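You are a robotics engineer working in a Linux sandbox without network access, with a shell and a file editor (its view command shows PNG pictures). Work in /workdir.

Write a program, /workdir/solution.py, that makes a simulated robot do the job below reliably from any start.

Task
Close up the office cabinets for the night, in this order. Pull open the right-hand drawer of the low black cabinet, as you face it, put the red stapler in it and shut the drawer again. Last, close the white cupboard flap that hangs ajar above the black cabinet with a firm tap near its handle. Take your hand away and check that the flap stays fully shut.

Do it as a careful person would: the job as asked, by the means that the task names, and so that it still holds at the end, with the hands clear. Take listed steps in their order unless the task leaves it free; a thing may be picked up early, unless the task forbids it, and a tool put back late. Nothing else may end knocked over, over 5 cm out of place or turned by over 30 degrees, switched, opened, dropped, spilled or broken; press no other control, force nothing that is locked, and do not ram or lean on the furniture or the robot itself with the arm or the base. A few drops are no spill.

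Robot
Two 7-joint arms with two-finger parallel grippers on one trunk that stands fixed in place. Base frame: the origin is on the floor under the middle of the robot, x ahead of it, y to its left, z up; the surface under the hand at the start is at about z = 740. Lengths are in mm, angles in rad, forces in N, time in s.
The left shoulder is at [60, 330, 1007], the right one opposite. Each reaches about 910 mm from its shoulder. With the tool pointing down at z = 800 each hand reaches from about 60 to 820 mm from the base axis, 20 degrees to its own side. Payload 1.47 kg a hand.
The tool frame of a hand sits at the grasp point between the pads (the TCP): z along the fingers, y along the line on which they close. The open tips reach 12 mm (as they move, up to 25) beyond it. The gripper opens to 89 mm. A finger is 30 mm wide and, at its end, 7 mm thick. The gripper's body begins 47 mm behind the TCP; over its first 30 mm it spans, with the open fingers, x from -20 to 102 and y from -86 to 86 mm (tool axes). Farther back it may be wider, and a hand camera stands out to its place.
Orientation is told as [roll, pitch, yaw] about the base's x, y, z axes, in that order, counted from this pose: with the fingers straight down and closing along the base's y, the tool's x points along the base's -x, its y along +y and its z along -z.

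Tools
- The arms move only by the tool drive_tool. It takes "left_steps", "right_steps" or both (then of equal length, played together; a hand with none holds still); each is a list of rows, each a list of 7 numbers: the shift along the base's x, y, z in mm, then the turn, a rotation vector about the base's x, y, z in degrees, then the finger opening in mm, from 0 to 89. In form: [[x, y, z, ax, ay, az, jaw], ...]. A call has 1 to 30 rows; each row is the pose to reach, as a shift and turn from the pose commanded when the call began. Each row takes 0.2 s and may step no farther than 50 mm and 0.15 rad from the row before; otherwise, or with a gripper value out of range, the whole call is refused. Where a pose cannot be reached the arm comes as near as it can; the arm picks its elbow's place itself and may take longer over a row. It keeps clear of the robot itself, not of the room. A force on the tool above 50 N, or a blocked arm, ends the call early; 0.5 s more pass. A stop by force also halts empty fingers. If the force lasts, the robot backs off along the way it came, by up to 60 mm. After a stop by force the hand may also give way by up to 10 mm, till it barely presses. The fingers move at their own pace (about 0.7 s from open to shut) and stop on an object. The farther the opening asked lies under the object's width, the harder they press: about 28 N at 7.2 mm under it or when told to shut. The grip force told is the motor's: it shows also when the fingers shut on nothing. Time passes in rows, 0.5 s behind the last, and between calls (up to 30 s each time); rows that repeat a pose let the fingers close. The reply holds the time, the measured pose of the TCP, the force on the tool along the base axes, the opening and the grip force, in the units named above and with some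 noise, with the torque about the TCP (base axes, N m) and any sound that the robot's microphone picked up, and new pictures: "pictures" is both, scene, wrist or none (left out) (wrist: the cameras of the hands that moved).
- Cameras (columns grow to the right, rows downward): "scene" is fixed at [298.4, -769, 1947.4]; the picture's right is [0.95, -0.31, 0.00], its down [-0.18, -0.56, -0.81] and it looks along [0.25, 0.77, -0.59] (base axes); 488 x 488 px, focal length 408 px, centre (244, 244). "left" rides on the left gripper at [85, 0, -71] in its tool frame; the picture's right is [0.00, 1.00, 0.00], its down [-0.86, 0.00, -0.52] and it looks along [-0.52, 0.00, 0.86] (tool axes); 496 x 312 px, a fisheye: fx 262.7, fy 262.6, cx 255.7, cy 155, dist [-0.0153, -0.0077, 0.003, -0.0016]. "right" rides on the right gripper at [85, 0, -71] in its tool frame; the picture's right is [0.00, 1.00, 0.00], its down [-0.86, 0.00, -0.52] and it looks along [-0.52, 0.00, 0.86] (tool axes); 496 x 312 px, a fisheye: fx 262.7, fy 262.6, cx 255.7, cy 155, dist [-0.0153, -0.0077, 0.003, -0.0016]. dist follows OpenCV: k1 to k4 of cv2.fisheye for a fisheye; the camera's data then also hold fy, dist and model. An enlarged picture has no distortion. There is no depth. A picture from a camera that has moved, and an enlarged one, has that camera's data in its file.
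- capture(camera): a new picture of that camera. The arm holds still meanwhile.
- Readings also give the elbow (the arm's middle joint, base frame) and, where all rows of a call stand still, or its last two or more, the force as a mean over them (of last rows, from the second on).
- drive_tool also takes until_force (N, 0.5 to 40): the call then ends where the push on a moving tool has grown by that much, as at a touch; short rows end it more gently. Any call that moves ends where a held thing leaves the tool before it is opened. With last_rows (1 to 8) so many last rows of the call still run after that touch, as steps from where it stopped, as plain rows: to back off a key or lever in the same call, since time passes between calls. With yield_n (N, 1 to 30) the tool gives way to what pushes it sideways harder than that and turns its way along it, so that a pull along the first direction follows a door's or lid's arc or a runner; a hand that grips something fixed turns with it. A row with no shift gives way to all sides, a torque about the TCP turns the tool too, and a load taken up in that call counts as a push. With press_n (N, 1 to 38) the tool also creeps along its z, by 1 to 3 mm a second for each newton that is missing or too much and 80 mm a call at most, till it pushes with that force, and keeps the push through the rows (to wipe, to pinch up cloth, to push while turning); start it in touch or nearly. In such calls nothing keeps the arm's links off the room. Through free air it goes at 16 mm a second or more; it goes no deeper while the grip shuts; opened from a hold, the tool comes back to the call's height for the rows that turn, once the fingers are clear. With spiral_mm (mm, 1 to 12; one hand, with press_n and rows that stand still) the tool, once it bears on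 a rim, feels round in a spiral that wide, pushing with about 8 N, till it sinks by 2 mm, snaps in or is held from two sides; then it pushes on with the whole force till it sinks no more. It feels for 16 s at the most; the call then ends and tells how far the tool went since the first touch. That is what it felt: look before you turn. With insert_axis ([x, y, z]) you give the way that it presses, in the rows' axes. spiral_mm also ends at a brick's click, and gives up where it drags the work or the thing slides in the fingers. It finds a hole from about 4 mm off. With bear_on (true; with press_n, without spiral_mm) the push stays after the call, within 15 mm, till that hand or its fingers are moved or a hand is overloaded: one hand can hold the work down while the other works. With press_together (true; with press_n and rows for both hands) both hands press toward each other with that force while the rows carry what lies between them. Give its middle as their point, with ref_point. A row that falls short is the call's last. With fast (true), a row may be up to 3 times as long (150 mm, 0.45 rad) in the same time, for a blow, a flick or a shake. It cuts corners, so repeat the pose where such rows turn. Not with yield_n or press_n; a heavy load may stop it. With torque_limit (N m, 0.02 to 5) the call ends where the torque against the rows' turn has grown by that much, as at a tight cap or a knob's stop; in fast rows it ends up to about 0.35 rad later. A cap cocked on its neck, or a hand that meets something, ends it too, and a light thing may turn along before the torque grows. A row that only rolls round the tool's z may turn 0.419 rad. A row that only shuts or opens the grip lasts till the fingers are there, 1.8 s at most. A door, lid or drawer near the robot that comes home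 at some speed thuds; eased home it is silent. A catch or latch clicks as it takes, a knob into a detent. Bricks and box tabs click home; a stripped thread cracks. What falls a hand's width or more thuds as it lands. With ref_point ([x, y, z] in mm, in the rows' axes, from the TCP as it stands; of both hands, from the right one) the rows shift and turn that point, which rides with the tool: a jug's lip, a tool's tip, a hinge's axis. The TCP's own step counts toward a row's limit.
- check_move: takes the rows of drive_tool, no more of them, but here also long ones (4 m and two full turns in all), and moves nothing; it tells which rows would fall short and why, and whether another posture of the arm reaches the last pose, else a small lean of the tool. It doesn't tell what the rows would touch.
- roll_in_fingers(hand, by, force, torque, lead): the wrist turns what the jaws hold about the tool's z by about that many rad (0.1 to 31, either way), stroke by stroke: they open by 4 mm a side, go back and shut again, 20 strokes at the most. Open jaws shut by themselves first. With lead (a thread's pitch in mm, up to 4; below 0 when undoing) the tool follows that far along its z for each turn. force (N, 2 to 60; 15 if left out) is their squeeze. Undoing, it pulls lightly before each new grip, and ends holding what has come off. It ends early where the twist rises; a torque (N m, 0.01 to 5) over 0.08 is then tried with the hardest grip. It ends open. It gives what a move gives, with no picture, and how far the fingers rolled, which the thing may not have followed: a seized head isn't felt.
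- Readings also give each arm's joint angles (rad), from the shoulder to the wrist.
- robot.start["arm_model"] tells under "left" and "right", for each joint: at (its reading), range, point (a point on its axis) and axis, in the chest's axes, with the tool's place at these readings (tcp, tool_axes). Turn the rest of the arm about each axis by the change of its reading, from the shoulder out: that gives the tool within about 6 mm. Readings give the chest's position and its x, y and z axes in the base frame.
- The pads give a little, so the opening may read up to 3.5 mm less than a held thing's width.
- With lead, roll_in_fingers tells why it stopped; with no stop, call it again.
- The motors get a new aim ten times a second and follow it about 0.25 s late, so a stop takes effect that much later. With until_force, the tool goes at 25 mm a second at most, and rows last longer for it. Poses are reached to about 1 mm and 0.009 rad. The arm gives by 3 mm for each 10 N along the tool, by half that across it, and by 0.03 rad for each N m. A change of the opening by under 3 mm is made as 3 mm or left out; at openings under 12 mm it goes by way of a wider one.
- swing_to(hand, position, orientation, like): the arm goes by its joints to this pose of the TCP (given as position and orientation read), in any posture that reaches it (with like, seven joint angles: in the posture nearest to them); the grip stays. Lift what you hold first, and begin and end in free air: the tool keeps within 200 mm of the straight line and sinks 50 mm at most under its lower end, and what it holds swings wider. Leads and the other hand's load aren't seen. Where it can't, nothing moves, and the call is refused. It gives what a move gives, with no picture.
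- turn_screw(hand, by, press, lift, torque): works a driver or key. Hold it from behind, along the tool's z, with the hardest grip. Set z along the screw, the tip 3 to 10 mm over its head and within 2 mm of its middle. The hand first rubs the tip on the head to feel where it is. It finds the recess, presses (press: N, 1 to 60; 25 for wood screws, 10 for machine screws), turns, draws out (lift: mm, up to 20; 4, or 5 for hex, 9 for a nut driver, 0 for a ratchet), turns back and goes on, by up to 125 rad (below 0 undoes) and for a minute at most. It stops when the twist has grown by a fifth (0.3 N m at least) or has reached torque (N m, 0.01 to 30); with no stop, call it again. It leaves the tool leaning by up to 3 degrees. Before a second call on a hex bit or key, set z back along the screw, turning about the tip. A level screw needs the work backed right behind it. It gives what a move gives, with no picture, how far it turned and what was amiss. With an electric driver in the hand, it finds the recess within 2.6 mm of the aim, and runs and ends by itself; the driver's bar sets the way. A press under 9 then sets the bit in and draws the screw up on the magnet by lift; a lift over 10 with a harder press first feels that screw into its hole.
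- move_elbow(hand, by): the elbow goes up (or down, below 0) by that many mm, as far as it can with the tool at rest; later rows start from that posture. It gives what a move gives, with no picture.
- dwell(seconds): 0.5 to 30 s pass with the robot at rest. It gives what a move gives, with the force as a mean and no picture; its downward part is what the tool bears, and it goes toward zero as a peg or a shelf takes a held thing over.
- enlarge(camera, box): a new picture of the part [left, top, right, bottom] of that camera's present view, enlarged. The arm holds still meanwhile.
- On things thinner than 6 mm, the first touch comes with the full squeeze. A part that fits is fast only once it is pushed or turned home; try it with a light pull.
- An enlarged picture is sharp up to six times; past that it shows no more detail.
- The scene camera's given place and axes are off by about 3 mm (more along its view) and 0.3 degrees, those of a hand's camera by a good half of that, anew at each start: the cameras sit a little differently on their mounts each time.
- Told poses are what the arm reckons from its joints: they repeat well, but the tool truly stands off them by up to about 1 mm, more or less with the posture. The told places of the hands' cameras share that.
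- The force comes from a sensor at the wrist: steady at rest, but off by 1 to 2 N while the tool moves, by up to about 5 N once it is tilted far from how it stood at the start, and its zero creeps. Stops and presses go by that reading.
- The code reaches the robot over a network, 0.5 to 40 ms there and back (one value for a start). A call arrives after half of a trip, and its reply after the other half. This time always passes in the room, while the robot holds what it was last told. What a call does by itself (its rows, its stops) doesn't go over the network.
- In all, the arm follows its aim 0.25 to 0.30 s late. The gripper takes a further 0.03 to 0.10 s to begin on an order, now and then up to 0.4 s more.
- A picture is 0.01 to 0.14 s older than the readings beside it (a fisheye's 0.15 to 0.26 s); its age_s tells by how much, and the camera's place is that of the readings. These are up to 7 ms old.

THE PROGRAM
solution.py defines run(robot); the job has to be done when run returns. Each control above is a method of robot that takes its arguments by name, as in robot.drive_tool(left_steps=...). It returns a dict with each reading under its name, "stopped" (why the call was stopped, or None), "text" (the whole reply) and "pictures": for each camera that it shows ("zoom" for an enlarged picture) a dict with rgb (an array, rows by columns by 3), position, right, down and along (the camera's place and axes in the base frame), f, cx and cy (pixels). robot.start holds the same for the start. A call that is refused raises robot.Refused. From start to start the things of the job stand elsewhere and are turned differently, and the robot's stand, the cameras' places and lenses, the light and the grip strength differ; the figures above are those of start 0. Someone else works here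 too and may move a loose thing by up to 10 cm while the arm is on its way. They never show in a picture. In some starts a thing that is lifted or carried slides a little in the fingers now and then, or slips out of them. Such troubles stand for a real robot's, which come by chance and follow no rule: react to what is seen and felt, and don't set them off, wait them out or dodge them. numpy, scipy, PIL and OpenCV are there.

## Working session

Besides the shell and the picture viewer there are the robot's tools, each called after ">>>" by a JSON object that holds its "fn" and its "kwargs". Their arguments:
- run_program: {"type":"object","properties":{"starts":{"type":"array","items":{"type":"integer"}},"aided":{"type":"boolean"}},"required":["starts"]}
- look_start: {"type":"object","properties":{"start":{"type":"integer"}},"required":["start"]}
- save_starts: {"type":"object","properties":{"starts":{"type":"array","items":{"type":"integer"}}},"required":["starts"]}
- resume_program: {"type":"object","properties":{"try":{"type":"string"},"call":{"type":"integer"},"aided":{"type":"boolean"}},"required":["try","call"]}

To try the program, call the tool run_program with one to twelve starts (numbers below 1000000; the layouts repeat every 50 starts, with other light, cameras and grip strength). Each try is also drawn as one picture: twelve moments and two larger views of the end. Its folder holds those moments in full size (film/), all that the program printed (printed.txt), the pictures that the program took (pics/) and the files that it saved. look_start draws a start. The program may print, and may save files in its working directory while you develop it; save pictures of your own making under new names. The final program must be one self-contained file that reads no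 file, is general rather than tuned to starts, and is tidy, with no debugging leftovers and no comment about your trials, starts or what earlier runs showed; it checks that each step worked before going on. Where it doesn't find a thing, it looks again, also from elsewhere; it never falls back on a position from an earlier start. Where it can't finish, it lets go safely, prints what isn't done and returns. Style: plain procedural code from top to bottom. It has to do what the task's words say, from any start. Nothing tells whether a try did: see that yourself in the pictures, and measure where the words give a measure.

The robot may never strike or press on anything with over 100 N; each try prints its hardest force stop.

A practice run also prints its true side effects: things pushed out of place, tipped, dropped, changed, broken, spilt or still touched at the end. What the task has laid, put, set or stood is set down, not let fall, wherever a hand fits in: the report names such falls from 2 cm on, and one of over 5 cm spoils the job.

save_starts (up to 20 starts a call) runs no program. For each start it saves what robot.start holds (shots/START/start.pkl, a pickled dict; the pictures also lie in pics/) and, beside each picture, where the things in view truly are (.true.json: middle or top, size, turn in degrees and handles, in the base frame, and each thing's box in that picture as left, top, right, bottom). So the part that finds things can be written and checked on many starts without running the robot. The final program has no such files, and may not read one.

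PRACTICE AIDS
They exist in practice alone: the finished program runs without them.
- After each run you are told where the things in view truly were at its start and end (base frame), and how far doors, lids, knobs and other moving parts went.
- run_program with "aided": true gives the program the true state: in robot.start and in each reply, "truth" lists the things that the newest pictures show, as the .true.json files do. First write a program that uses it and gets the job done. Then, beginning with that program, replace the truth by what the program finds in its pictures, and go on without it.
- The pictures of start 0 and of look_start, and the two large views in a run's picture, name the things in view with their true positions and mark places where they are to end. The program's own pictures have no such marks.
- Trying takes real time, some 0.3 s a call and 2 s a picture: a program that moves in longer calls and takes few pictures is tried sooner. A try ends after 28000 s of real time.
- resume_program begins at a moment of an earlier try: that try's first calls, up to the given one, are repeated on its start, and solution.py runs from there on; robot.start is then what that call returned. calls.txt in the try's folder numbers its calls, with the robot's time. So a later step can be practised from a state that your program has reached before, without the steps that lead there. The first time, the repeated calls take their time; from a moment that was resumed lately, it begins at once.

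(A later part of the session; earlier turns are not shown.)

```bash
cd /workdir && ls && ls src tmp tools && wc -l src/* solution.py && cat mk.sh
```

```text
__pycache__
mk.sh
pics
runs
shots
solution.py
src
start0
tmp
tools
src:
a_head.py
b_move.py
c0_cam.py
c1_cab.py
c2_fit.py
c_aided.py
d_steps.py

tmp:
a.png
abc.png
arms.pkl
b.png
c.png
cls.py
dbg.png
dbg.py
dbg538.py
dbg541.py
dbgv.py
e1.py
e2.py
e3.py
e4.py
e5.py
e6.py
e7.py
e8.py
e9.py
ends.pkl
ends.png
ends_s.png
eval_shadow.pkl
exp_tail.py
ext.py
fallback_v1.py
flap.pkl
fn.py
fn2.py
fn3.py
g740.png
g955.png
gY221.png
gY30.png
garm1.png
garm2.png
gr.png
gside.png
gst.png
gstart.png
gtop.png
gtop38.png
ind.py
ind2.py
items.pkl
knock.py
m.png
moved_before.txt
one.py
rough0.pkl
s.png
s193.png
s196.png
s198.png
s41.png
s502.png
s513.png
s538.png
s541.png
s77.png
shade.py
shape.py
solution_clean_v2.py
solution_clean_v3.py
solution_clean_v4.py
solution_clean_v5.py
solution_clean_v6.py
solution_clean_v7.py
src_bak1
src_bak2
src_bak3
src_bak4
src_bak5
src_bak6
src_bak7
src_bak8
src_twoarm
src_v6
stat.py
stat1.txt
stat2.py
sw.py
sweep.py
t.py
t1.py
t10.py
t11.py
t12.py
t13.py
t2.py
t3.py
t4.py
t5.py
t6.py
t7.py
t8.py
t9.py
trace.txt
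two.png
var.py

tools:
base.py
dev.py
dump.py
ends.py
eval_ends.py
eval_flap.py
eval_seen.py
eval_shadow.py
eval_stay.py
exp_head.py
fake.py
fake_fail.py
mont.py
off.py
rep.py
res557.py
resume.py
rough.py
rough_all.py
see.py
spy.py
strip.py
sum.sh
summ.py
summ2.py
trace.py
why.py
   277 src/a_head.py
   163 src/b_move.py
   125 src/c0_cam.py
    72 src/c1_cab.py
   181 src/c2_fit.py
    22 src/c_aided.py
   386 src/d_steps.py
  1179 solution.py
  2405 total
#!/bin/bash
cd /workdir
cat src/a_head.py src/b_move.py src/c0_cam.py src/c1_cab.py src/c2_fit.py src/d_steps.py > solution.py
case $1 in spy) cat tools/spy.py >> solution.py;; esac
```

```bash
cd /workdir && cat src/a_head* src/b_move*
```

```text
"""Close up the office cabinets: stapler into the right-hand drawer, then tap the flap shut.

The left arm does the work; the right one takes the stapler only where the left can't.
Places are told in the cabinet's frame: its origin is on the floor under the middle of the
shut drawer's handle, x runs to the right along the front, y into the cabinet and z up.
Where that frame stands is found from pictures at each run.
Lengths are in mm; headings, pitches and rolls are in degrees.
"""
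from contextlib import suppress
from itertools import accumulate, chain, islice, product
from types import SimpleNamespace

import cv2
import numpy as np
from scipy import ndimage
from scipy.optimize import least_squares, minimize
from scipy.spatial.transform import Rotation

# Sizes of the furniture and the stapler.
COUNTER_Z = 955.0
DRAWER_FLOOR_Z = 812.0
HANDLE_Z = 858.0
HANDLE_LENGTH = 200.0
HANDLE_STANDOFF = 30.0
WALL_Y = 222.0
FLAP_HINGE_Z = 1778.0
FLAP_HEIGHT = 413.0
FLAP_MIDDLE_X = -204.0
FLAP_WIDTH = 604.0
FLAP_HANDLE_DOWN = 358.0
FLAP_AJAR = 20.0
STAPLER_LENGTH = 150.0
STAPLER_WIDTH = 38.0
STAPLER_BOX = (-STAPLER_LENGTH / 2, STAPLER_LENGTH / 2, -STAPLER_WIDTH / 2, STAPLER_WIDTH / 2, 0, 61)
# The stapler's top falls from its mouth to its hinge: up to which x it has which height.
STAPLER_STEPS = [(10, 61), (35, 57), (55, 52), (75, 47)]

# What the arm keeps clear of, as boxes: x from, x to, y from, y to, z from, z to.
FIXED_BOXES = {
    "counter": (-1130, 600, 15, 600, 912, COUNTER_Z),
    "fronts": (-1130, 600, HANDLE_STANDOFF, 600, 0, 912),
    "other handles": (-1130, -230, -8, 30, 0, 870),
    "door handle": (100, 230, -8, 30, 0, 760),
    "papers": (-890, -250, 20, 230, COUNTER_Z, 967),
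    "binders": (-1130, -460, WALL_Y, 600, 900, 1290),
    "archive": (-460, -20, 250, 600, 900, 1200),
    "cupboards": (-1130, 105, WALL_Y, 600, 1360, 2400),
    "wall": (105, 820, WALL_Y, 600, 900, 2400),
    "tall cupboard": (-2000, -1120, WALL_Y, 600, 0, 2400),
    "bottles": (157, 475, 105, 190, 900, 1270),
    "side table": (-15, 655, -1700, -228, 0, 742),
    "things on the table": (230, 655, -1700, -640, 742, 1100),
}
# The robot's own plate, mast and head, in the base frame.
ROBOT_BOXES = [(-170, 150, -460, 460, 0, 745), (-145, -65, -40, 40, 0, 1500), (-190, 30, -130, 130, 1450, 1750)]

# The arm as balls: link, middle (from the shoulder, with the arm upright) and radius.
ARM_BALLS = np.array([
    (1, 0, -70, 0, 60), (1, 0, -70, 70, 60), (1, 0, 0, 110, 60), (1, 0, 0, 180, 58),
    (2, 15, -15, 235, 60), (2, 52, -25, 293, 60), (2, 52, 25, 293, 60),
    (3, 52, 80, 293, 58), (3, 10, 80, 340, 58), (3, -25, 65, 390, 58),
    (3, -25, 0, 390, 58), (3, -25, 0, 450, 55),
    (4, -25, 10, 510, 55), (4, -25, 55, 565, 55), (4, -25, 65, 635, 52),
    (5, -25, 0, 635, 52), (5, -60, 0, 670, 52), (5, -101, 0, 630, 52), (5, -101, 0, 685, 50),
], float)
# The hand without its fingers as balls: middle (tool axes) and radius.
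HAND_BALLS = np.array([
    (0, -30, -68, 36), (0, 0, -68, 34), (0, 30, -68, 36), (0, -22, -115, 44), (0, 22, -115, 44),
    (0, 0, -160, 48), (0, 50, -165, 18), (-44, 0, -100, 30), (88, 0, -80, 30), (55, 0, -108, 18),
], float)
NO_LOAD = np.zeros((0, 4))
LEAST_GAP = 3.0
LEAST_ELBOW_BEND = 0.68
JOINT_MARGIN = 0.08
LARGEST_TURN = 2.6


class Trouble(Exception):
    """A step can't be finished."""


# ---------------------------------------------------------------- poses

def frame(position=(0, 0, 0), heading=0.0):
    """The upright frame at a position, turned about z by heading."""
    result = np.eye(4)
    result[:3, :3] = Rotation.from_euler("z", heading, degrees=True).as_matrix()
    result[:3, 3] = position
    return result


def hand_pose(position, heading, pitch, roll=0.0):
    """The tool pointing along heading and pitch below level; at roll 0 its camera is on top."""
    result = frame(position)
    angles = [heading, pitch + 90, roll + 180]
    result[:3, :3] = Rotation.from_euler("ZYZ", angles, degrees=True).as_matrix()
    return result


def shifted(pose, by):
    return frame(by) @ pose


def backed(pose, distance):
    """The pose drawn back along the tool's own z."""
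    return pose @ frame((0, 0, -distance))


def turned_about(pose, point, angle):
    """The pose turned about the upright line through a point."""
    return frame(point, angle) @ shifted(pose, -point)


def carry(pose, points):
    """Points given in a frame, told in that frame's parent."""
    return np.asarray(points, float) @ pose[:3, :3].T + pose[:3, 3]


def turn_between(start, end):
    return Rotation.from_matrix(end[:3, :3] @ start[:3, :3].T).as_rotvec()


def steps_through(start, poses, step=40.0):
    """Straight lines from start through the poses, cut into steps that a row can make."""
    result = []
    for end in poses:
        shift, turn = end[:3, 3] - start[:3, 3], turn_between(start, end)
        count = int(max(np.linalg.norm(shift) / step, np.linalg.norm(turn) / step * 300)) + 1
        parts = np.arange(1, count + 1)[:, None] / count
        steps = np.tile(start, (count, 1, 1))
        steps[:, :3, 3] += parts * shift
        steps[:, :3, :3] = Rotation.from_rotvec(parts * turn).as_matrix() @ start[:3, :3]
        result.extend(steps)
        start = end
    return result


def flap_frame(angle):
    """At the middle of the flap's hinge: x along it, y into the panel, z up the panel."""
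    result = frame((FLAP_MIDDLE_X, WALL_Y, FLAP_HINGE_Z))
    result[:3, :3] = Rotation.from_euler("x", -angle, degrees=True).as_matrix()
    return result


# ---------------------------------------------------------------- the arm's model

def joint_moves(axes, points, angles):
    """How each link is moved when the joints turn by these angles."""
    moves = np.tile(np.eye(4), (len(angles), 1, 1))
    moves[:, :3, :3] = Rotation.from_rotvec(axes * np.array(angles)[:, None]).as_matrix()
    moves[:, :3, 3] = points - np.einsum("nij,nj->ni", moves[:, :3, :3], points)
    return np.array(list(accumulate(moves, np.matmul)))


def moved_axes(moves, axes, points):
    turns = moves[:, :3, :3]
    return (np.einsum("nij,nj->ni", turns, axes),
            np.einsum("nij,nj->ni", turns, points) + moves[:, :3, 3])


def tool_pose(arm, joints):
    return joint_moves(arm.axes, arm.points, joints)[-1] @ arm.tool


def upright_arm(start, side):
    """An arm's joint axes and tool in the base frame, with all joints at zero."""
    model = start["arm_model"][side]
    axes, points = np.array(model["axis"]), np.array(model["point"]) + start["chest position"]
    axes /= np.linalg.norm(axes, axis=1, keepdims=True)
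    tool = frame(np.add(model["tcp"], start["chest position"]))
    tool[:3, :3] = Rotation.from_matrix(np.transpose(model["tool_axes"])).as_matrix()
    moves = joint_moves(axes, points, -np.array(model["at"]))
    axes, points = moved_axes(moves, axes, points)
    return SimpleNamespace(axes=axes, points=points, tool=moves[-1] @ tool,
                           range=np.array(model["range"]))


def hand_balls(jaw):
    """The hand with its fingers at this opening as balls, in the tool's axes."""
    tip = 25 - 13 * (jaw / 89) ** 2
    finger = np.array([(-11, 4, tip - 4, 5), (11, 4, tip - 4, 5), (-9, 7, tip - 18, 8),
                       (9, 7, tip - 18, 8), (0, 10, tip - 44, 16), (0, 30, tip - 78, 16)])
    finger[:, 1] += jaw / 2
    return np.vstack([HAND_BALLS, finger, finger * (1, -1, 1, 1)])


def body_balls(arm, joints, jaw, load=NO_LOAD):
    """Middles (base frame) and radii of the balls that cover an arm, its hand and its load."""
    moves = joint_moves(arm.axes, arm.points, joints)
    own = moves[ARM_BALLS[:, 0].astype(int)]
    links = np.einsum("nij,nj->ni", own[:, :3, :3], ARM_BALLS[:, 1:4] + arm.points[0])
    hand = np.vstack([hand_balls(jaw), load])
    middles = np.vstack([links + own[:, :3, 3], carry(moves[-1] @ arm.tool, hand[:, :3])])
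    return middles, np.r_[ARM_BALLS[:, 4], hand[:, 3]]


def next_posture(arm, joints, goal):
    """The joints that the arm takes on a short step to goal (base frame), or None."""
    start = joints
    for _ in range(8):
        moves = joint_moves(arm.axes, arm.points, joints)
        tool = moves[-1] @ arm.tool
        miss = np.r_[(goal[:3, 3] - tool[:3, 3]) / 300, turn_between(tool, goal)]
        if np.linalg.norm(miss) < 0.003:
            inside = np.abs(joints - arm.range.mean(1)) < np.ptp(arm.range, axis=1) / 2 - JOINT_MARGIN
            smooth = np.abs(joints - start).max() < 0.6
            return joints if inside.all() and smooth and joints[3] > LEAST_ELBOW_BEND else None
        axes, points = moved_axes(moves, arm.axes, arm.points)
        jacobian = np.vstack([np.cross(axes, tool[:3, 3] - points).T / 300, axes.T])
        joints = joints + jacobian.T @ np.linalg.solve(jacobian @ jacobian.T + 1e-3 * np.eye(6), miss)
    return None


# ---------------------------------------------------------------- keeping clear

def room_boxes(job):
    """The furniture and the things on it as they are now: name, (frame, box in that frame)."""
    drawer, flap = frame((0, -job.drawer_out, 0)), flap_frame(job.flap_angle)
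    half_flap, half_handle = FLAP_WIDTH / 2, HANDLE_LENGTH / 2 + 6
    boxes = {name: (np.eye(4), box) for name, box in FIXED_BOXES.items()}
    boxes.update({
        "drawer front": (drawer, (-216, 216, HANDLE_STANDOFF, 66, 783, 914)),
        "drawer handle": (drawer, (-half_handle, half_handle, -6, 30, HANDLE_Z - 6, HANDLE_Z + 6)),
        "drawer left": (drawer, (-210, -180, 50, 500, 783, 900)),
        "drawer right": (drawer, (180, 210, 50, 500, 783, 900)),
        "drawer floor": (drawer, (-210, 210, 50, 500, 783, DRAWER_FLOOR_Z)),
        "flap": (flap, (-half_flap, half_flap, 0, 20, -FLAP_HEIGHT, 0)),
        "flap handle": (flap, (-half_handle, half_handle, -38, 0,
                               -FLAP_HANDLE_DOWN - 7, -FLAP_HANDLE_DOWN + 7)),
        "colour meter": (frame((105, -496, 740), -60), (-70, 70, -92, 92, 0, 232)),
    })
    if job.punch is not None:
        boxes["punch"] = (job.punch, (-60, 60, -55, 55, 0, 55))
        boxes["punch lever"] = (job.punch, (-58, 58, -55, 5, 0, 83))
    if job.stapler is not None:
        boxes["stapler"] = (job.stapler, STAPLER_BOX)
    return boxes


def packed(boxes):
    """A list of (frame, box) as three arrays: the inverse frames, the low corners, the high corners."""
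    frames, sizes = (np.array(part, float) for part in zip(*boxes))
    return np.linalg.inv(frames), sizes[:, 0::2], sizes[:, 1::2]


def obstacles(job, without=()):
    """The boxes that are in the working arm's way now, placed in the base frame."""
    idle = "right" if job.side == "left" else "left"
    other = body_balls(job.arms[idle], job.now[idle + "_joint angles"], 89)[0]
    own = [*ROBOT_BOXES, np.ravel([other.min(0) - 60, other.max(0) + 60], "F")]
    room = [(job.cabinet @ place, box) for name, (place, box) in room_boxes(job).items() if name not in without]
    return packed(room + [(np.eye(4), box) for box in own])


def gap(boxes, middles, radii):
    """The least distance between the balls (base frame) and the boxes."""
    frames, lows, highs = boxes
    local = middles @ frames[:, :3, :3].transpose(0, 2, 1) + frames[:, None, :3, 3]
    outside = np.maximum(np.maximum(lows[:, None] - local, local - highs[:, None]), 0)
    return (np.linalg.norm(outside, axis=2) - radii).min()


def rehearse(job, joints, poses, jaw, without=(), load=NO_LOAD):
    """The joints after a move through the poses; None if it is out of reach or not clear."""
    if joints is None:
        return None
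    arm, boxes = job.arms[job.side], obstacles(job, without)
    start = tool_pose(arm, joints)
    least = min(LEAST_GAP, gap(boxes, *body_balls(arm, joints, jaw, load)) - 1)
    poses = [job.cabinet @ pose for pose in poses]
    if any(np.linalg.norm(turn_between(*leg)) > LARGEST_TURN for leg in zip([start, *poses], poses)):
        return None
    for step in steps_through(start, poses, 25.0):
        joints = next_posture(arm, joints, step)
        if joints is None or gap(boxes, *body_balls(arm, joints, jaw, load)) < least:
            return None
    return joints


# ---------------------------------------------------------------- moving

TOOL_AT_ZERO = np.diag([-1.0, 1.0, -1.0])
TRAVEL_Z = 1120.0
OVERVIEW = hand_pose((-90, -100, 1190), 45, 30)


def reading(job, name, side=None):
    """The newest reading of an arm: of the working one, unless a side is given."""
    return job.now[f"{side or job.side}_{name}"]


def told_pose(job, side=None):
    """A tool's measured pose in the base frame."""
    pose = frame(reading(job, "position", side))
    pose[:3, :3] = Rotation.from_euler("xyz", reading(job, "orientation", side)).as_matrix() @ TOOL_AT_ZERO
    return pose


def hand(job):
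    """The working tool's measured pose in the cabinet's frame."""
    return np.linalg.inv(job.cabinet) @ told_pose(job)


def joints_now(job, side=None):
    return np.array(reading(job, "joint angles", side))


def play(job, side, steps, jaw, **options):
    """Drive a tool over steps in the base frame. Returns why it was stopped, or None."""
    start = told_pose(job, side)
    for first in range(0, len(steps), 30):
        part = steps[first:first + 30]
        rows = [np.r_[step[:3, 3] - start[:3, 3], np.degrees(turn_between(start, step)), jaw].tolist()
                for step in part]
        job.now = job.robot.drive_tool(**{side + "_steps": rows}, **options)
        if job.now["stopped"]:
            break
        start = part[-1]
    return job.now["stopped"]


def drive(job, poses, step=40.0, **options):
    """Drive the working tool through poses in the cabinet's frame."""
    steps = steps_through(told_pose(job), [job.cabinet @ pose for pose in poses], step)
    return play(job, job.side, steps, job.jaw, **options)


def set_jaw(job, opening, **options):
    """Open or shut the fingers with the tool at rest. Returns the opening reached."""
    job.jaw = float(opening)
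    play(job, job.side, [told_pose(job)] * 3, job.jaw, **options)
    return reading(job, "grip_width")


def supposing(job, **changes):
    """A copy of what is known, with changes, to plan a later move in."""
    return SimpleNamespace(**{**vars(job), **changes})


def at_travel_height(pose):
    return shifted(pose, (0, 0, max(0.0, TRAVEL_Z - pose[2, 3])))


def ways_to(job, goal, lead_in):
    """Lists of poses that end at goal, the plainest first. Some go by the lead-in poses."""
    here = hand(job)
    up = [at_travel_height(here), at_travel_height(goal)]
    yield [goal]
    if lead_in:
        yield [*lead_in, goal]
    yield [up[0], goal]
    yield [*up, goal]
    yield [shifted(goal, (0, 0, min(here[2, 3], TRAVEL_Z) - goal[2, 3])), goal]
    yield [up[0], OVERVIEW, *lead_in, goal]
    halfway = shifted(here, (goal[:3, 3] - here[:3, 3]) / 2 + (0, -60, -20))
    for roll in (-90, 90):
        yield [halfway @ frame(heading=roll), *lead_in, goal]


def detours_to(job, goal):
    """Ways to goal by one pose that is drawn at random near the middle of the straight way."""
    steps, chance = steps_through(hand(job), [goal], 10.0), np.random.default_rng(0)
    for roll in (0, 180) * 20:
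        middle = shifted(steps[len(steps) // 2], chance.normal((0, -30, 30), 70))
        yield [middle @ frame(heading=roll), goal]


def first_clear(job, ways, jaw, without=()):
    """The first way that is clear and the joints at its end, or (None, None)."""
    for way in ways:
        joints = rehearse(job, joints_now(job), way, jaw, without)
        if joints is not None:
            return way, joints
    return None, None


def plan_way(job, goal, jaw, lead_in=()):
    return first_clear(job, ways_to(job, goal, lead_in), jaw)


def follow(job, way, jaw=None):
    """Drive along a planned way through free air and make sure that the tool got there."""
    job.jaw = job.jaw if jaw is None else float(jaw)
    for poses, tolerance in ((way, 3.0), (way[-1:], 10.0)):
        stopped = drive(job, poses)
        if stopped:
            raise Trouble(f"the arm was stopped on its way: {stopped}")
        if np.linalg.norm(hand(job)[:3, 3] - way[-1][:3, 3]) < tolerance:
            return
    raise Trouble("the arm did not get to its place")


def travel(job, goal):
    """Go to goal and open the fingers. False, with nothing moved, if there is no clear way."""
    way, _ = first_clear(job, chain(ways_to(job, goal, ()), detours_to(job, goal)), 89.0)
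    if way:
        follow(job, way, 89.0)
    return way is not None


def swing_elbow(job, like):
    """Bring the arm toward a posture, with the tool ending where it is, if the way is clear."""
    boxes, postures = obstacles(job), np.linspace(joints_now(job), like, 20)
    if all(gap(boxes, *body_balls(job.arms[job.side], joints, job.jaw)) > LEAST_GAP for joints in postures):
        with suppress(job.robot.Refused):
            job.now = job.robot.swing_to(hand=job.side, position=list(reading(job, "position")),
                                         orientation=list(reading(job, "orientation")), like=like.tolist())


def go_to_overview(job):
    """Go to where the hand's camera overlooks the cabinet, in the posture it had there first."""
    if not travel(job, OVERVIEW):
        raise Trouble("there is no clear way for the arm")
    posture = job.postures.setdefault(job.side, joints_now(job))
    # A swing that is refused as a whole may be made in two halves.
    for part in (1.0, 0.5, 1.0):
        change = posture - joints_now(job)
        if np.abs(change).max() > 0.25:
            swing_elbow(job, joints_now(job) + part * change)


def change_to(job, side):
    """Go on with this arm. The other one first goes back to its resting place."""
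    if side != job.side and not travel(job, np.linalg.inv(job.cabinet) @ job.rests[job.side]):
        raise Trouble("there is no clear way for the arm")
    job.side = side


def withdraw(job, ways, without):
    """Draw the hand back from the things named in without, by the first clear way."""
    way, _ = first_clear(job, ways, job.jaw, without)
    if way:
        follow(job, way)


def park_right_arm(job):
    """Turn the right arm outward about its shoulder, out of the way and out of the view."""
    shoulder, pose = job.arms["right"].points[0], told_pose(job, "right")
    arc = [turned_about(pose, shoulder, -turn) for turn in (25, 50)]
    play(job, "right", steps_through(pose, arc), 89.0)
```

```bash
cd /workdir && cat src/c0_cam.py src/c1_cab.py src/c2_fit.py
```

```text
# ---------------------------------------------------------------- pictures

RED = np.array([1.0, -1.0, 0.0])
BLUE = np.array([0.0, -1.2, 1.0])
# Where else to look from: a shift and a turn of the hand.
OTHER_VIEWS = [((70, 0, 0), 0), ((100, -20, 0), -10), ((-60, -40, 40), 10), ((0, -80, 60), 0)]


def look(job):
    """A picture from the working hand's camera, taken once the arm has come to rest."""
    job.now = job.robot.dwell(seconds=0.5)
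    return job.robot.capture(camera=job.side)["pictures"][job.side]


def pictures_from(job, *views):
    """Pictures from these poses and, for as long as more are asked for, from others near them."""
    for (shift, turn), view in product([((0, 0, 0), 0), *OTHER_VIEWS], views):
        if travel(job, shifted(turned_about(view, view[:3, 3], turn), shift)):
            yield look(job)


def camera_axes(picture):
    return np.array([picture["right"], picture["down"], picture["along"]])


def bent(picture, angle):
    """How far from the centre, in focal lengths, a ray at this angle meets the picture."""
    if picture.get("model") != "fisheye":
        return np.tan(np.minimum(angle, 1.5))
    angle = np.minimum(angle, 1.5)
    return angle * np.polyval([*picture["dist"][::-1], 1.0], angle ** 2)


def project(picture, points):
    """The pixels (column, row) at which points in the base frame are seen."""
    local = (points - picture["position"]) @ camera_axes(picture).T
    aside = np.hypot(local[..., 0], local[..., 1]) + 1e-9
    scale = bent(picture, np.arctan2(aside, local[..., 2])) / aside
    focal = np.array([picture["f"], picture.get("fy", picture["f"])])
    return local[..., :2] * scale[..., None] * focal + (picture["cx"] - 0.5, picture["cy"] - 0.5)


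def sight_lines(picture, pixels):
    """Unit directions in the base frame along which these pixels look."""
    focal = np.array([picture["f"], picture.get("fy", picture["f"])])
    flat = (pixels - np.array([picture["cx"] - 0.5, picture["cy"] - 0.5])) / focal
    aside = np.linalg.norm(flat, axis=-1, keepdims=True) + 1e-9
    angles = np.linspace(0, 1.4, 500)
    angle = np.interp(aside, bent(picture, angles), angles)
    return np.concatenate([flat / aside * np.sin(angle), np.cos(angle)], -1) @ camera_axes(picture)


def log_brightness(picture, blur):
    return np.log(cv2.GaussianBlur(picture["rgb"].mean(2).astype(np.float32), (0, 0), blur) + 6)


def values_at(job, picture, image, points):
    """What an image made from the picture holds where points in the cabinet's frame are seen."""
    pixels = project(picture, carry(job.cabinet, points))
    return ndimage.map_coordinates(image, [pixels[..., 1], pixels[..., 0]], order=1, mode="nearest")


def hidden_by_arms(job, picture):
    """Which pixels the arms and fingers may cover, and the picture's rim, all with a margin."""
    height, width = picture["rgb"].shape[:2]
    lines = sight_lines(picture, np.dstack(np.meshgrid(np.arange(width), np.arange(height))))
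    hidden = np.ones((height, width), bool)
    hidden[1:-1, 1:-1] = False
    for side, arm in job.arms.items():
        middles, radii = body_balls(arm, joints_now(job, side), reading(job, "grip_width", side))
        middles += (told_pose(job, side) - tool_pose(arm, joints_now(job, side)))[:3, 3]
        for middle, radius in zip(middles - picture["position"], radii):
            if np.linalg.norm(middle) > 2 * radius:
                hidden |= lines @ middle > np.sqrt(middle @ middle - radius ** 2)
    return cv2.dilate(hidden.astype(np.uint8), np.ones((15, 15))) > 0


def coloured_patches(picture, colour):
    """The border pixels of the patches of a colour (weights of red, green, blue), strongest first.

    A border lies where the colour has half of its strength nearby, so that shaded parts still count.
    """
    rgb = cv2.GaussianBlur(picture["rgb"].astype(np.float32), (0, 0), 0.9)
    excess = rgb @ colour
    nearby = ndimage.grey_dilation(excess, 9)
    cores, count = ndimage.label(ndimage.binary_opening(excess > 0.25 * (rgb.max(2) + 12), iterations=2))
    weights = ndimage.sum(excess, cores, np.arange(1, count + 1))
    for label in np.argsort(-weights)[:6] + 1:
        core = cores == label
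        usual = np.percentile(excess[core], 70)
        level = np.clip(nearby, usual / 2, usual)
        patches = ndimage.label(ndimage.binary_opening(excess > 0.45 * level, np.ones((3, 3))))[0]
        patch = patches == np.bincount(patches[core], patches[core] > 0).argmax()
        if 80 < patch.sum() < patch.size / 3:
            yield np.argwhere(patch & ~ndimage.binary_erosion(patch))[:, ::-1]


def outline_of(job, picture, pixels, hidden):
    """How far a patch reaches in each direction across the line of sight to it.

    Directions in which something hidden may be cutting the patch short are marked as cut,
    and so are a few that lie between such directions. Reflections on the fingers don't count.
    """
    lines = sight_lines(picture, pixels) @ job.cabinet[:3, :3]
    sight = lines.mean(0) / np.linalg.norm(lines.mean(0))
    lengthwise = np.linalg.svd(lines - np.outer(lines @ sight, sight), full_matrices=False)[2][0]
    around = np.radians(np.arange(0, 360, 10))
    directions = np.outer(np.cos(around), lengthwise) + np.outer(np.sin(around), np.cross(sight, lengthwise))
    reach = lines @ directions.T / (lines @ sight)[:, None]
    outermost = reach > reach.max(0) - 1 / picture["f"]
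    covered = hidden[pixels[:, 1], pixels[:, 0]]
    return SimpleNamespace(eye=carry(np.linalg.inv(job.cabinet), picture["position"]), sight=sight,
                           lengthwise=lengthwise, directions=directions,
                           reach=reach[~covered].max(0, initial=-1),
                           cut=ndimage.grey_closing(outermost[covered].any(0), 7, mode="wrap"))


def outline_misfit(outline, points):
    """By how many mm the hull of the points stands out from the outline, in each direction."""
    lines = points - outline.eye
    depth = np.maximum(lines @ outline.sight, 20)
    misfit = ((lines @ outline.directions.T / depth[:, None]).max(0) - outline.reach) * depth.mean()
    return np.where(outline.cut, np.minimum(misfit, 0), misfit)


# ---------------------------------------------------------------- finding the cabinet

# How light the room's parts look, from 0 for the black fronts to 1 for white.
SHADES = {"counter": 0.18, "fronts": 0.0, "binders": 0.48, "archive": 0.18, "cupboards": 1.0,
          "flap": 1.0, "wall": 1.0, "tall cupboard": 1.0, "bottles": 0.8}
# Further parts that show where the cabinet stands: their frame, box and shade.
LANDMARKS = {
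    "floor": (frame(), (-3000, 820, -3000, 600, -50, 0), 0.18),
    "end wall": (frame(), (820, 900, -3000, 600, 0, 900), 0.58),
    "window": (frame(), (820, 900, -3000, 600, 900, 2400), 1.1),
    "table top": (frame(), (-15, 655, -1700, -228, 715, 742), 0.33),
    "price list": (frame((-368, 122, COUNTER_Z), 84), (-75, 75, -105, 105, 0, 8), 1.0),
    "service log": (frame((-738, 122, COUNTER_Z)), (-140, 140, -100, 100, 0, 12), 0.7),
    "meter's head": (frame((105, -496, 740), -60), (-60, 60, -75, 60, 110, 230), 0.85),
}
OTHER_SHADE = 0.7
LEAST_ROOM_MATCH = 0.5
LEAST_HANDLE_CONTRAST = 0.35


def shade_samples(job, picture, spacing):
    """The eye, and a grid of sight lines past the arms with the standardised brightness on each."""
    free = np.argwhere(~hidden_by_arms(job, picture)[spacing // 2::spacing, spacing // 2::spacing])
    rows, columns = (free * spacing + spacing // 2).T
    brightness = log_brightness(picture, spacing / 4)[rows, columns]
    return (picture["position"], sight_lines(picture, np.c_[columns, rows]),
            (brightness - brightness.mean()) / brightness.std())


def room_view(job, picture):
    """A picture's coarse and fine samples. The arms must still stand as they do in it."""
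    return [shade_samples(job, picture, spacing) for spacing in (20, 5)]


def likeness(parts, samples, places, heading):
    """For each place of the cabinet, how well the room's dark and white parts match one picture."""
    eye, lines, brightness = samples
    turn, nearest, shades = frame(heading=heading)[:3, :3], np.inf, OTHER_SHADE
    for to_box, low, high, shade in parts:
        eyes = carry(to_box, (eye - places) @ turn).T[:, :, None]
        slowness = 1 / (to_box[:3, :3] @ turn.T @ lines.T + 1e-9)[:, None]
        first, second = ((side[:, None, None] - eyes) * slowness for side in (low, high))
        enter, leave = np.minimum(first, second).max(0), np.maximum(first, second).min(0)
        hit = (0 < enter) & (enter < leave) & (enter < nearest)
        nearest, shades = np.where(hit, enter, nearest), np.where(hit, shade, shades)
    return shades @ brightness / len(brightness) / (shades.std(1) + 0.02)


def rough_cabinet(job, views):
    """The cabinet's frame to a few cm from the room's dark and white parts, and how well they match."""
    room = room_boxes(job)
    frames, boxes, shades = zip(*[(*room[name], shade) for name, shade in SHADES.items()], *LANDMARKS.values())
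    parts = list(zip(*packed(zip(frames, boxes)), shades))
    coarse, fine = zip(*views)

    def mismatch(pictures, places, heading):
        return -np.mean([likeness(parts, samples, places, heading) for samples in pictures], 0)

    stands = np.array(list(product(range(-900, 301, 60), range(-800, -300, 60), [0])))
    guesses = []
    for heading in range(-120, 121, 6):
        places = carry(frame(heading=heading), -stands)
        scores = mismatch(coarse, places, heading)
        guesses.append((scores.min(), *places[scores.argmin(), :2], heading))
    fits = [minimize(lambda guess: mismatch(fine, np.array([[*guess[:2], 0]]), guess[2])[0], first,
                     method="Nelder-Mead", options={"initial_simplex": first + np.diag([40, 40, 4, 0])[:, :3],
                                                    "xatol": 0.5, "fatol": 1e-3})
            for first in np.array(sorted(guesses))[:4, 1:]]
    best = min(fits, key=lambda fit: fit.fun)
    return frame((*best.x[:2], 0), best.x[2]), -best.fun


def handle_contrast(job, picture, image, guesses):
    """How clearly a bright bow handle stands out at each guess of (x, y, heading)."""
    bar = [((x, 0, HANDLE_Z), (0, 11, 0)) for x in np.linspace(-88, 88, 17)]
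    posts = [((x, y, HANDLE_Z), (11, 0, 0)) for x in (-100, 100) for y in (11, 15, 19, 23, 27)]
    middles, aside = np.array(bar + posts).transpose(1, 0, 2)
    points = np.array([middles, middles - aside, middles + aside])
    turns = Rotation.from_euler("z", guesses[:, 2:], degrees=True).as_matrix()
    points = np.einsum("gij,spj->sgpi", turns, points) + (guesses * (1, 1, 0))[:, None]
    on, *beside = values_at(job, picture, image, points)
    return (on - np.maximum(*beside)).mean(1)


def find_handle(job, view, xs, ys, headings):
    """The pose on the floor under the drawer's handle, sought near these guesses."""
    guesses = np.array(list(product(xs, ys, headings)), float)
    for picture in pictures_from(job, view):
        image = log_brightness(picture, 1.2)
        first = guesses[handle_contrast(job, picture, image, guesses).argmax()]
        fit = minimize(lambda guess: -handle_contrast(job, picture, image, guess[None])[0], first,
                       method="Nelder-Mead",
                       options={"initial_simplex": first + np.diag([2, 2, 1, 0])[:, :3], "xatol": 0.05})
        if -fit.fun > LEAST_HANDLE_CONTRAST:
            return frame((*fit.x[:2], 0), fit.x[2])
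    raise Trouble("the drawer's handle is not to be seen")


def find_cabinet(job):
    """Find the cabinet roughly with all cameras, then closely by its drawer's handle."""
    cameras = ("scene", "left", "right")
    at_start = supposing(job, now=job.robot.start)
    views = [room_view(at_start, job.robot.start["pictures"][camera]) for camera in cameras]
    for _ in range(3):
        cabinet, match = rough_cabinet(job, views)
        if match > LEAST_ROOM_MATCH:
            job.cabinet, near = cabinet, range(-60, 61, 4)
            with suppress(Trouble):
                job.cabinet = cabinet @ find_handle(job, OVERVIEW, near, near, range(-8, 9, 2))
                go_to_overview(job)
                return
        views += [room_view(job, job.robot.capture(camera=camera)["pictures"][camera]) for camera in cameras]
    raise Trouble("the cabinet is not to be seen")


def measure_drawer(job):
    view = shifted(OVERVIEW, (0, -0.7 * job.drawer_out, 0))
    job.drawer_out = max(0.0, -find_handle(job, view, range(-12, 13, 4), range(-380, 21, 3), [0])[1, 3])


# ---------------------------------------------------------------- finding the stapler and the hole punch

# The red arm's cross-sections from mouth to hinge: x, half width, z of bottom, shoulder and top.
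RED_ARM_SECTIONS = [(-67, 7, 48, 55, 56), (-60, 14.5, 49, 55, 59), (-32, 17, 45, 54, 59), (0, 17.6, 40, 52, 57.5),
                    (35, 17, 35, 46, 51), (67, 15, 31, 39.5, 43), (71, 7, 32, 40, 41)]
RED_ARM = np.array([(x, side * share * half, z) for x, half, *heights in RED_ARM_SECTIONS
                    for share, z in zip((1, 1, 0.55), heights) for side in (-1, 1)])
BLUE_LEVER = np.array([(side * x, y, z) for x, y, z in [(49, -62, 84), (54, -40, 75), (49, 37, 41), (50, -23, 36)]
                       for side in (-1, 1)])
LARGEST_MISFIT = 4.0
SAME_PLACE = 12.0


def resting(roll):
    """The stapler's frame when it rests at the origin, upright (roll 0) or on a side (roll 90 or -90)."""
    pose = frame((0, 0, STAPLER_WIDTH / 2 if roll else 25))
    pose[:3, :3] = Rotation.from_euler("x", roll, degrees=True).as_matrix()
    return pose @ frame((0, 0, -25))


def fit_outline(outline, shape, rest, surface):
    """The poses of a shape resting on a surface that fit the outline, end for end, with their misfits."""
    points = carry(rest, shape)
    ends = outline.sight + 0.01 * np.outer((-1, 1), outline.lengthwise)
    ends = outline.eye + ends * (surface + points[:, 2].mean() - outline.eye[2]) / np.minimum(ends[:, 2:], -0.05)
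    along = np.degrees(np.arctan2(*(ends[1] - ends[0])[1::-1]))

    def placed(guess):
        return frame((*guess[:2], surface), guess[2])

    for heading in (along, along + 180):
        middle = ends.mean(0) - carry(frame(heading=heading), points.mean(0))
        fit = least_squares(lambda guess: outline_misfit(outline, carry(placed(guess), points)),
                            (*middle[:2], heading), max_nfev=30)
        yield np.sqrt(np.sum(fit.fun ** 2) / np.sum(~outline.cut)), placed(fit.x) @ rest


def in_drawer(job, pose):
    """Whether a pose lies on the part of the drawer's floor that can be seen."""
    x, y, z = pose[:3, 3]
    return z < HANDLE_Z and abs(x) < 190 and 50 - job.drawer_out < y < 70


def on_counter(pose):
    x, y, z = pose[:3, 3]
    return z > HANDLE_Z and abs(x) < 500 and 15 < y < 400


def sightings(job, picture, colour, shape, rolls, largest_cut):
    """The poses on the counter or in the drawer in which a coloured shape fits the picture, best first."""
    hidden = hidden_by_arms(job, picture)
    outlines = [outline_of(job, picture, pixels, hidden) for pixels in coloured_patches(picture, colour)]
    fits = [fit for outline, roll, surface in product(outlines, rolls, (COUNTER_Z, DRAWER_FLOOR_Z))
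            if outline.cut.mean() < largest_cut for fit in fit_outline(outline, shape, resting(roll), surface)]
    return [pose for misfit, pose in sorted(fits, key=lambda fit: fit[0])
            if (on_counter(pose) and misfit < LARGEST_MISFIT)
            or (in_drawer(job, pose) and misfit < 2 * LARGEST_MISFIT)]


def stapler_seen(job, picture):
    """Note where the stapler is, and the hole punch beside it, if the picture shows them whole."""
    job.punch = next(iter(sightings(job, picture, BLUE, BLUE_LEVER, [0], 0.3)), job.punch)
    poses = sightings(job, picture, RED, RED_ARM, (0, 90, -90), 0.3)
    job.stapler = next(iter(poses), job.stapler)
    return bool(poses)


def find_stapler(job):
    """Look for the stapler on the counter and in the drawer."""
    go_to_overview(job)
    pictures = pictures_from(job, OVERVIEW, shifted(OVERVIEW, (0, -140, -40)))
    if not any(stapler_seen(job, picture) for picture in pictures):
        raise Trouble("the stapler is not to be seen")


def apart(first, second):
    """How far the stapler's ends lie apart in two poses."""
    ends = [(-STAPLER_LENGTH / 2, 0, 25), (STAPLER_LENGTH / 2, 0, 25)]
    return np.linalg.norm(carry(first, ends) - carry(second, ends), axis=1).max()


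def stapler_stayed(job, picture, tolerance=SAME_PLACE):
    """Whether a close picture shows the stapler where it is expected. If so, its pose is refined."""
    roll = 90 * round(job.stapler[2, 1])
    for pose in sightings(job, picture, RED, RED_ARM, [roll], 0.9):
        if apart(pose, job.stapler) < tolerance:
            job.stapler = pose
            return True
    return False


def red_extent(picture):
    """The left, top, right and bottom of the strongest red patch in a picture."""
    pixels = next(coloured_patches(picture, RED), np.zeros((1, 2)))
    return np.r_[pixels.min(0), pixels.max(0)]


# ---------------------------------------------------------------- seeing how the flap stands

FLAP_VIEW = hand_pose((-400, -30, 1490), 80, 0)
LEAST_EDGE_CONTRAST = 0.2
LEAST_JOINT_WIDTH = 1.8


def joint_width(job, picture):
    """How wide the dark joint beside the flap's lower right corner looks, in mm.

    It is seen at a slant, so that the flap covers it unless it is fully home.
    """
    xs, zs = np.meshgrid(FLAP_WIDTH / 2 + np.arange(-40, 40, 0.5), np.arange(10, 85) - FLAP_HEIGHT)
    points = carry(flap_frame(0), np.dstack([xs, 0 * xs, zs]))
    profile = values_at(job, picture, picture["rgb"].mean(2), points).mean(0)
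    darkness = 1 - profile / ndimage.grey_closing(profile, 50)
    return 20 * ndimage.uniform_filter1d(darkness, 40)[30:-30].max()


def measure_flap(job):
    """Note the flap's angle from where its bright face ends. It is 0 only if the joint shows, too."""
    angles = np.arange(0, 35, 0.25)
    sides = [[(x, 0, z - FLAP_HEIGHT) for x in range(-280, 281, 10)] for z in (4, -4)]
    points = np.stack([carry(flap_frame(angle), sides) for angle in angles], 1)
    for picture in pictures_from(job, FLAP_VIEW):
        above, below = values_at(job, picture, log_brightness(picture, 1.0), points)
        # Edges lower down in the picture may belong to things on the counter, and count for less.
        contrast = (above - below).mean(1) - 0.005 * angles
        angle = angles[contrast.argmax()]
        if contrast.max() > LEAST_EDGE_CONTRAST:
            shut = angle < 3 and joint_width(job, picture) > LEAST_JOINT_WIDTH
            job.flap_angle = 0.0 if shut else max(angle, 0.5)
            return
    raise Trouble("the flap is not to be seen")
```

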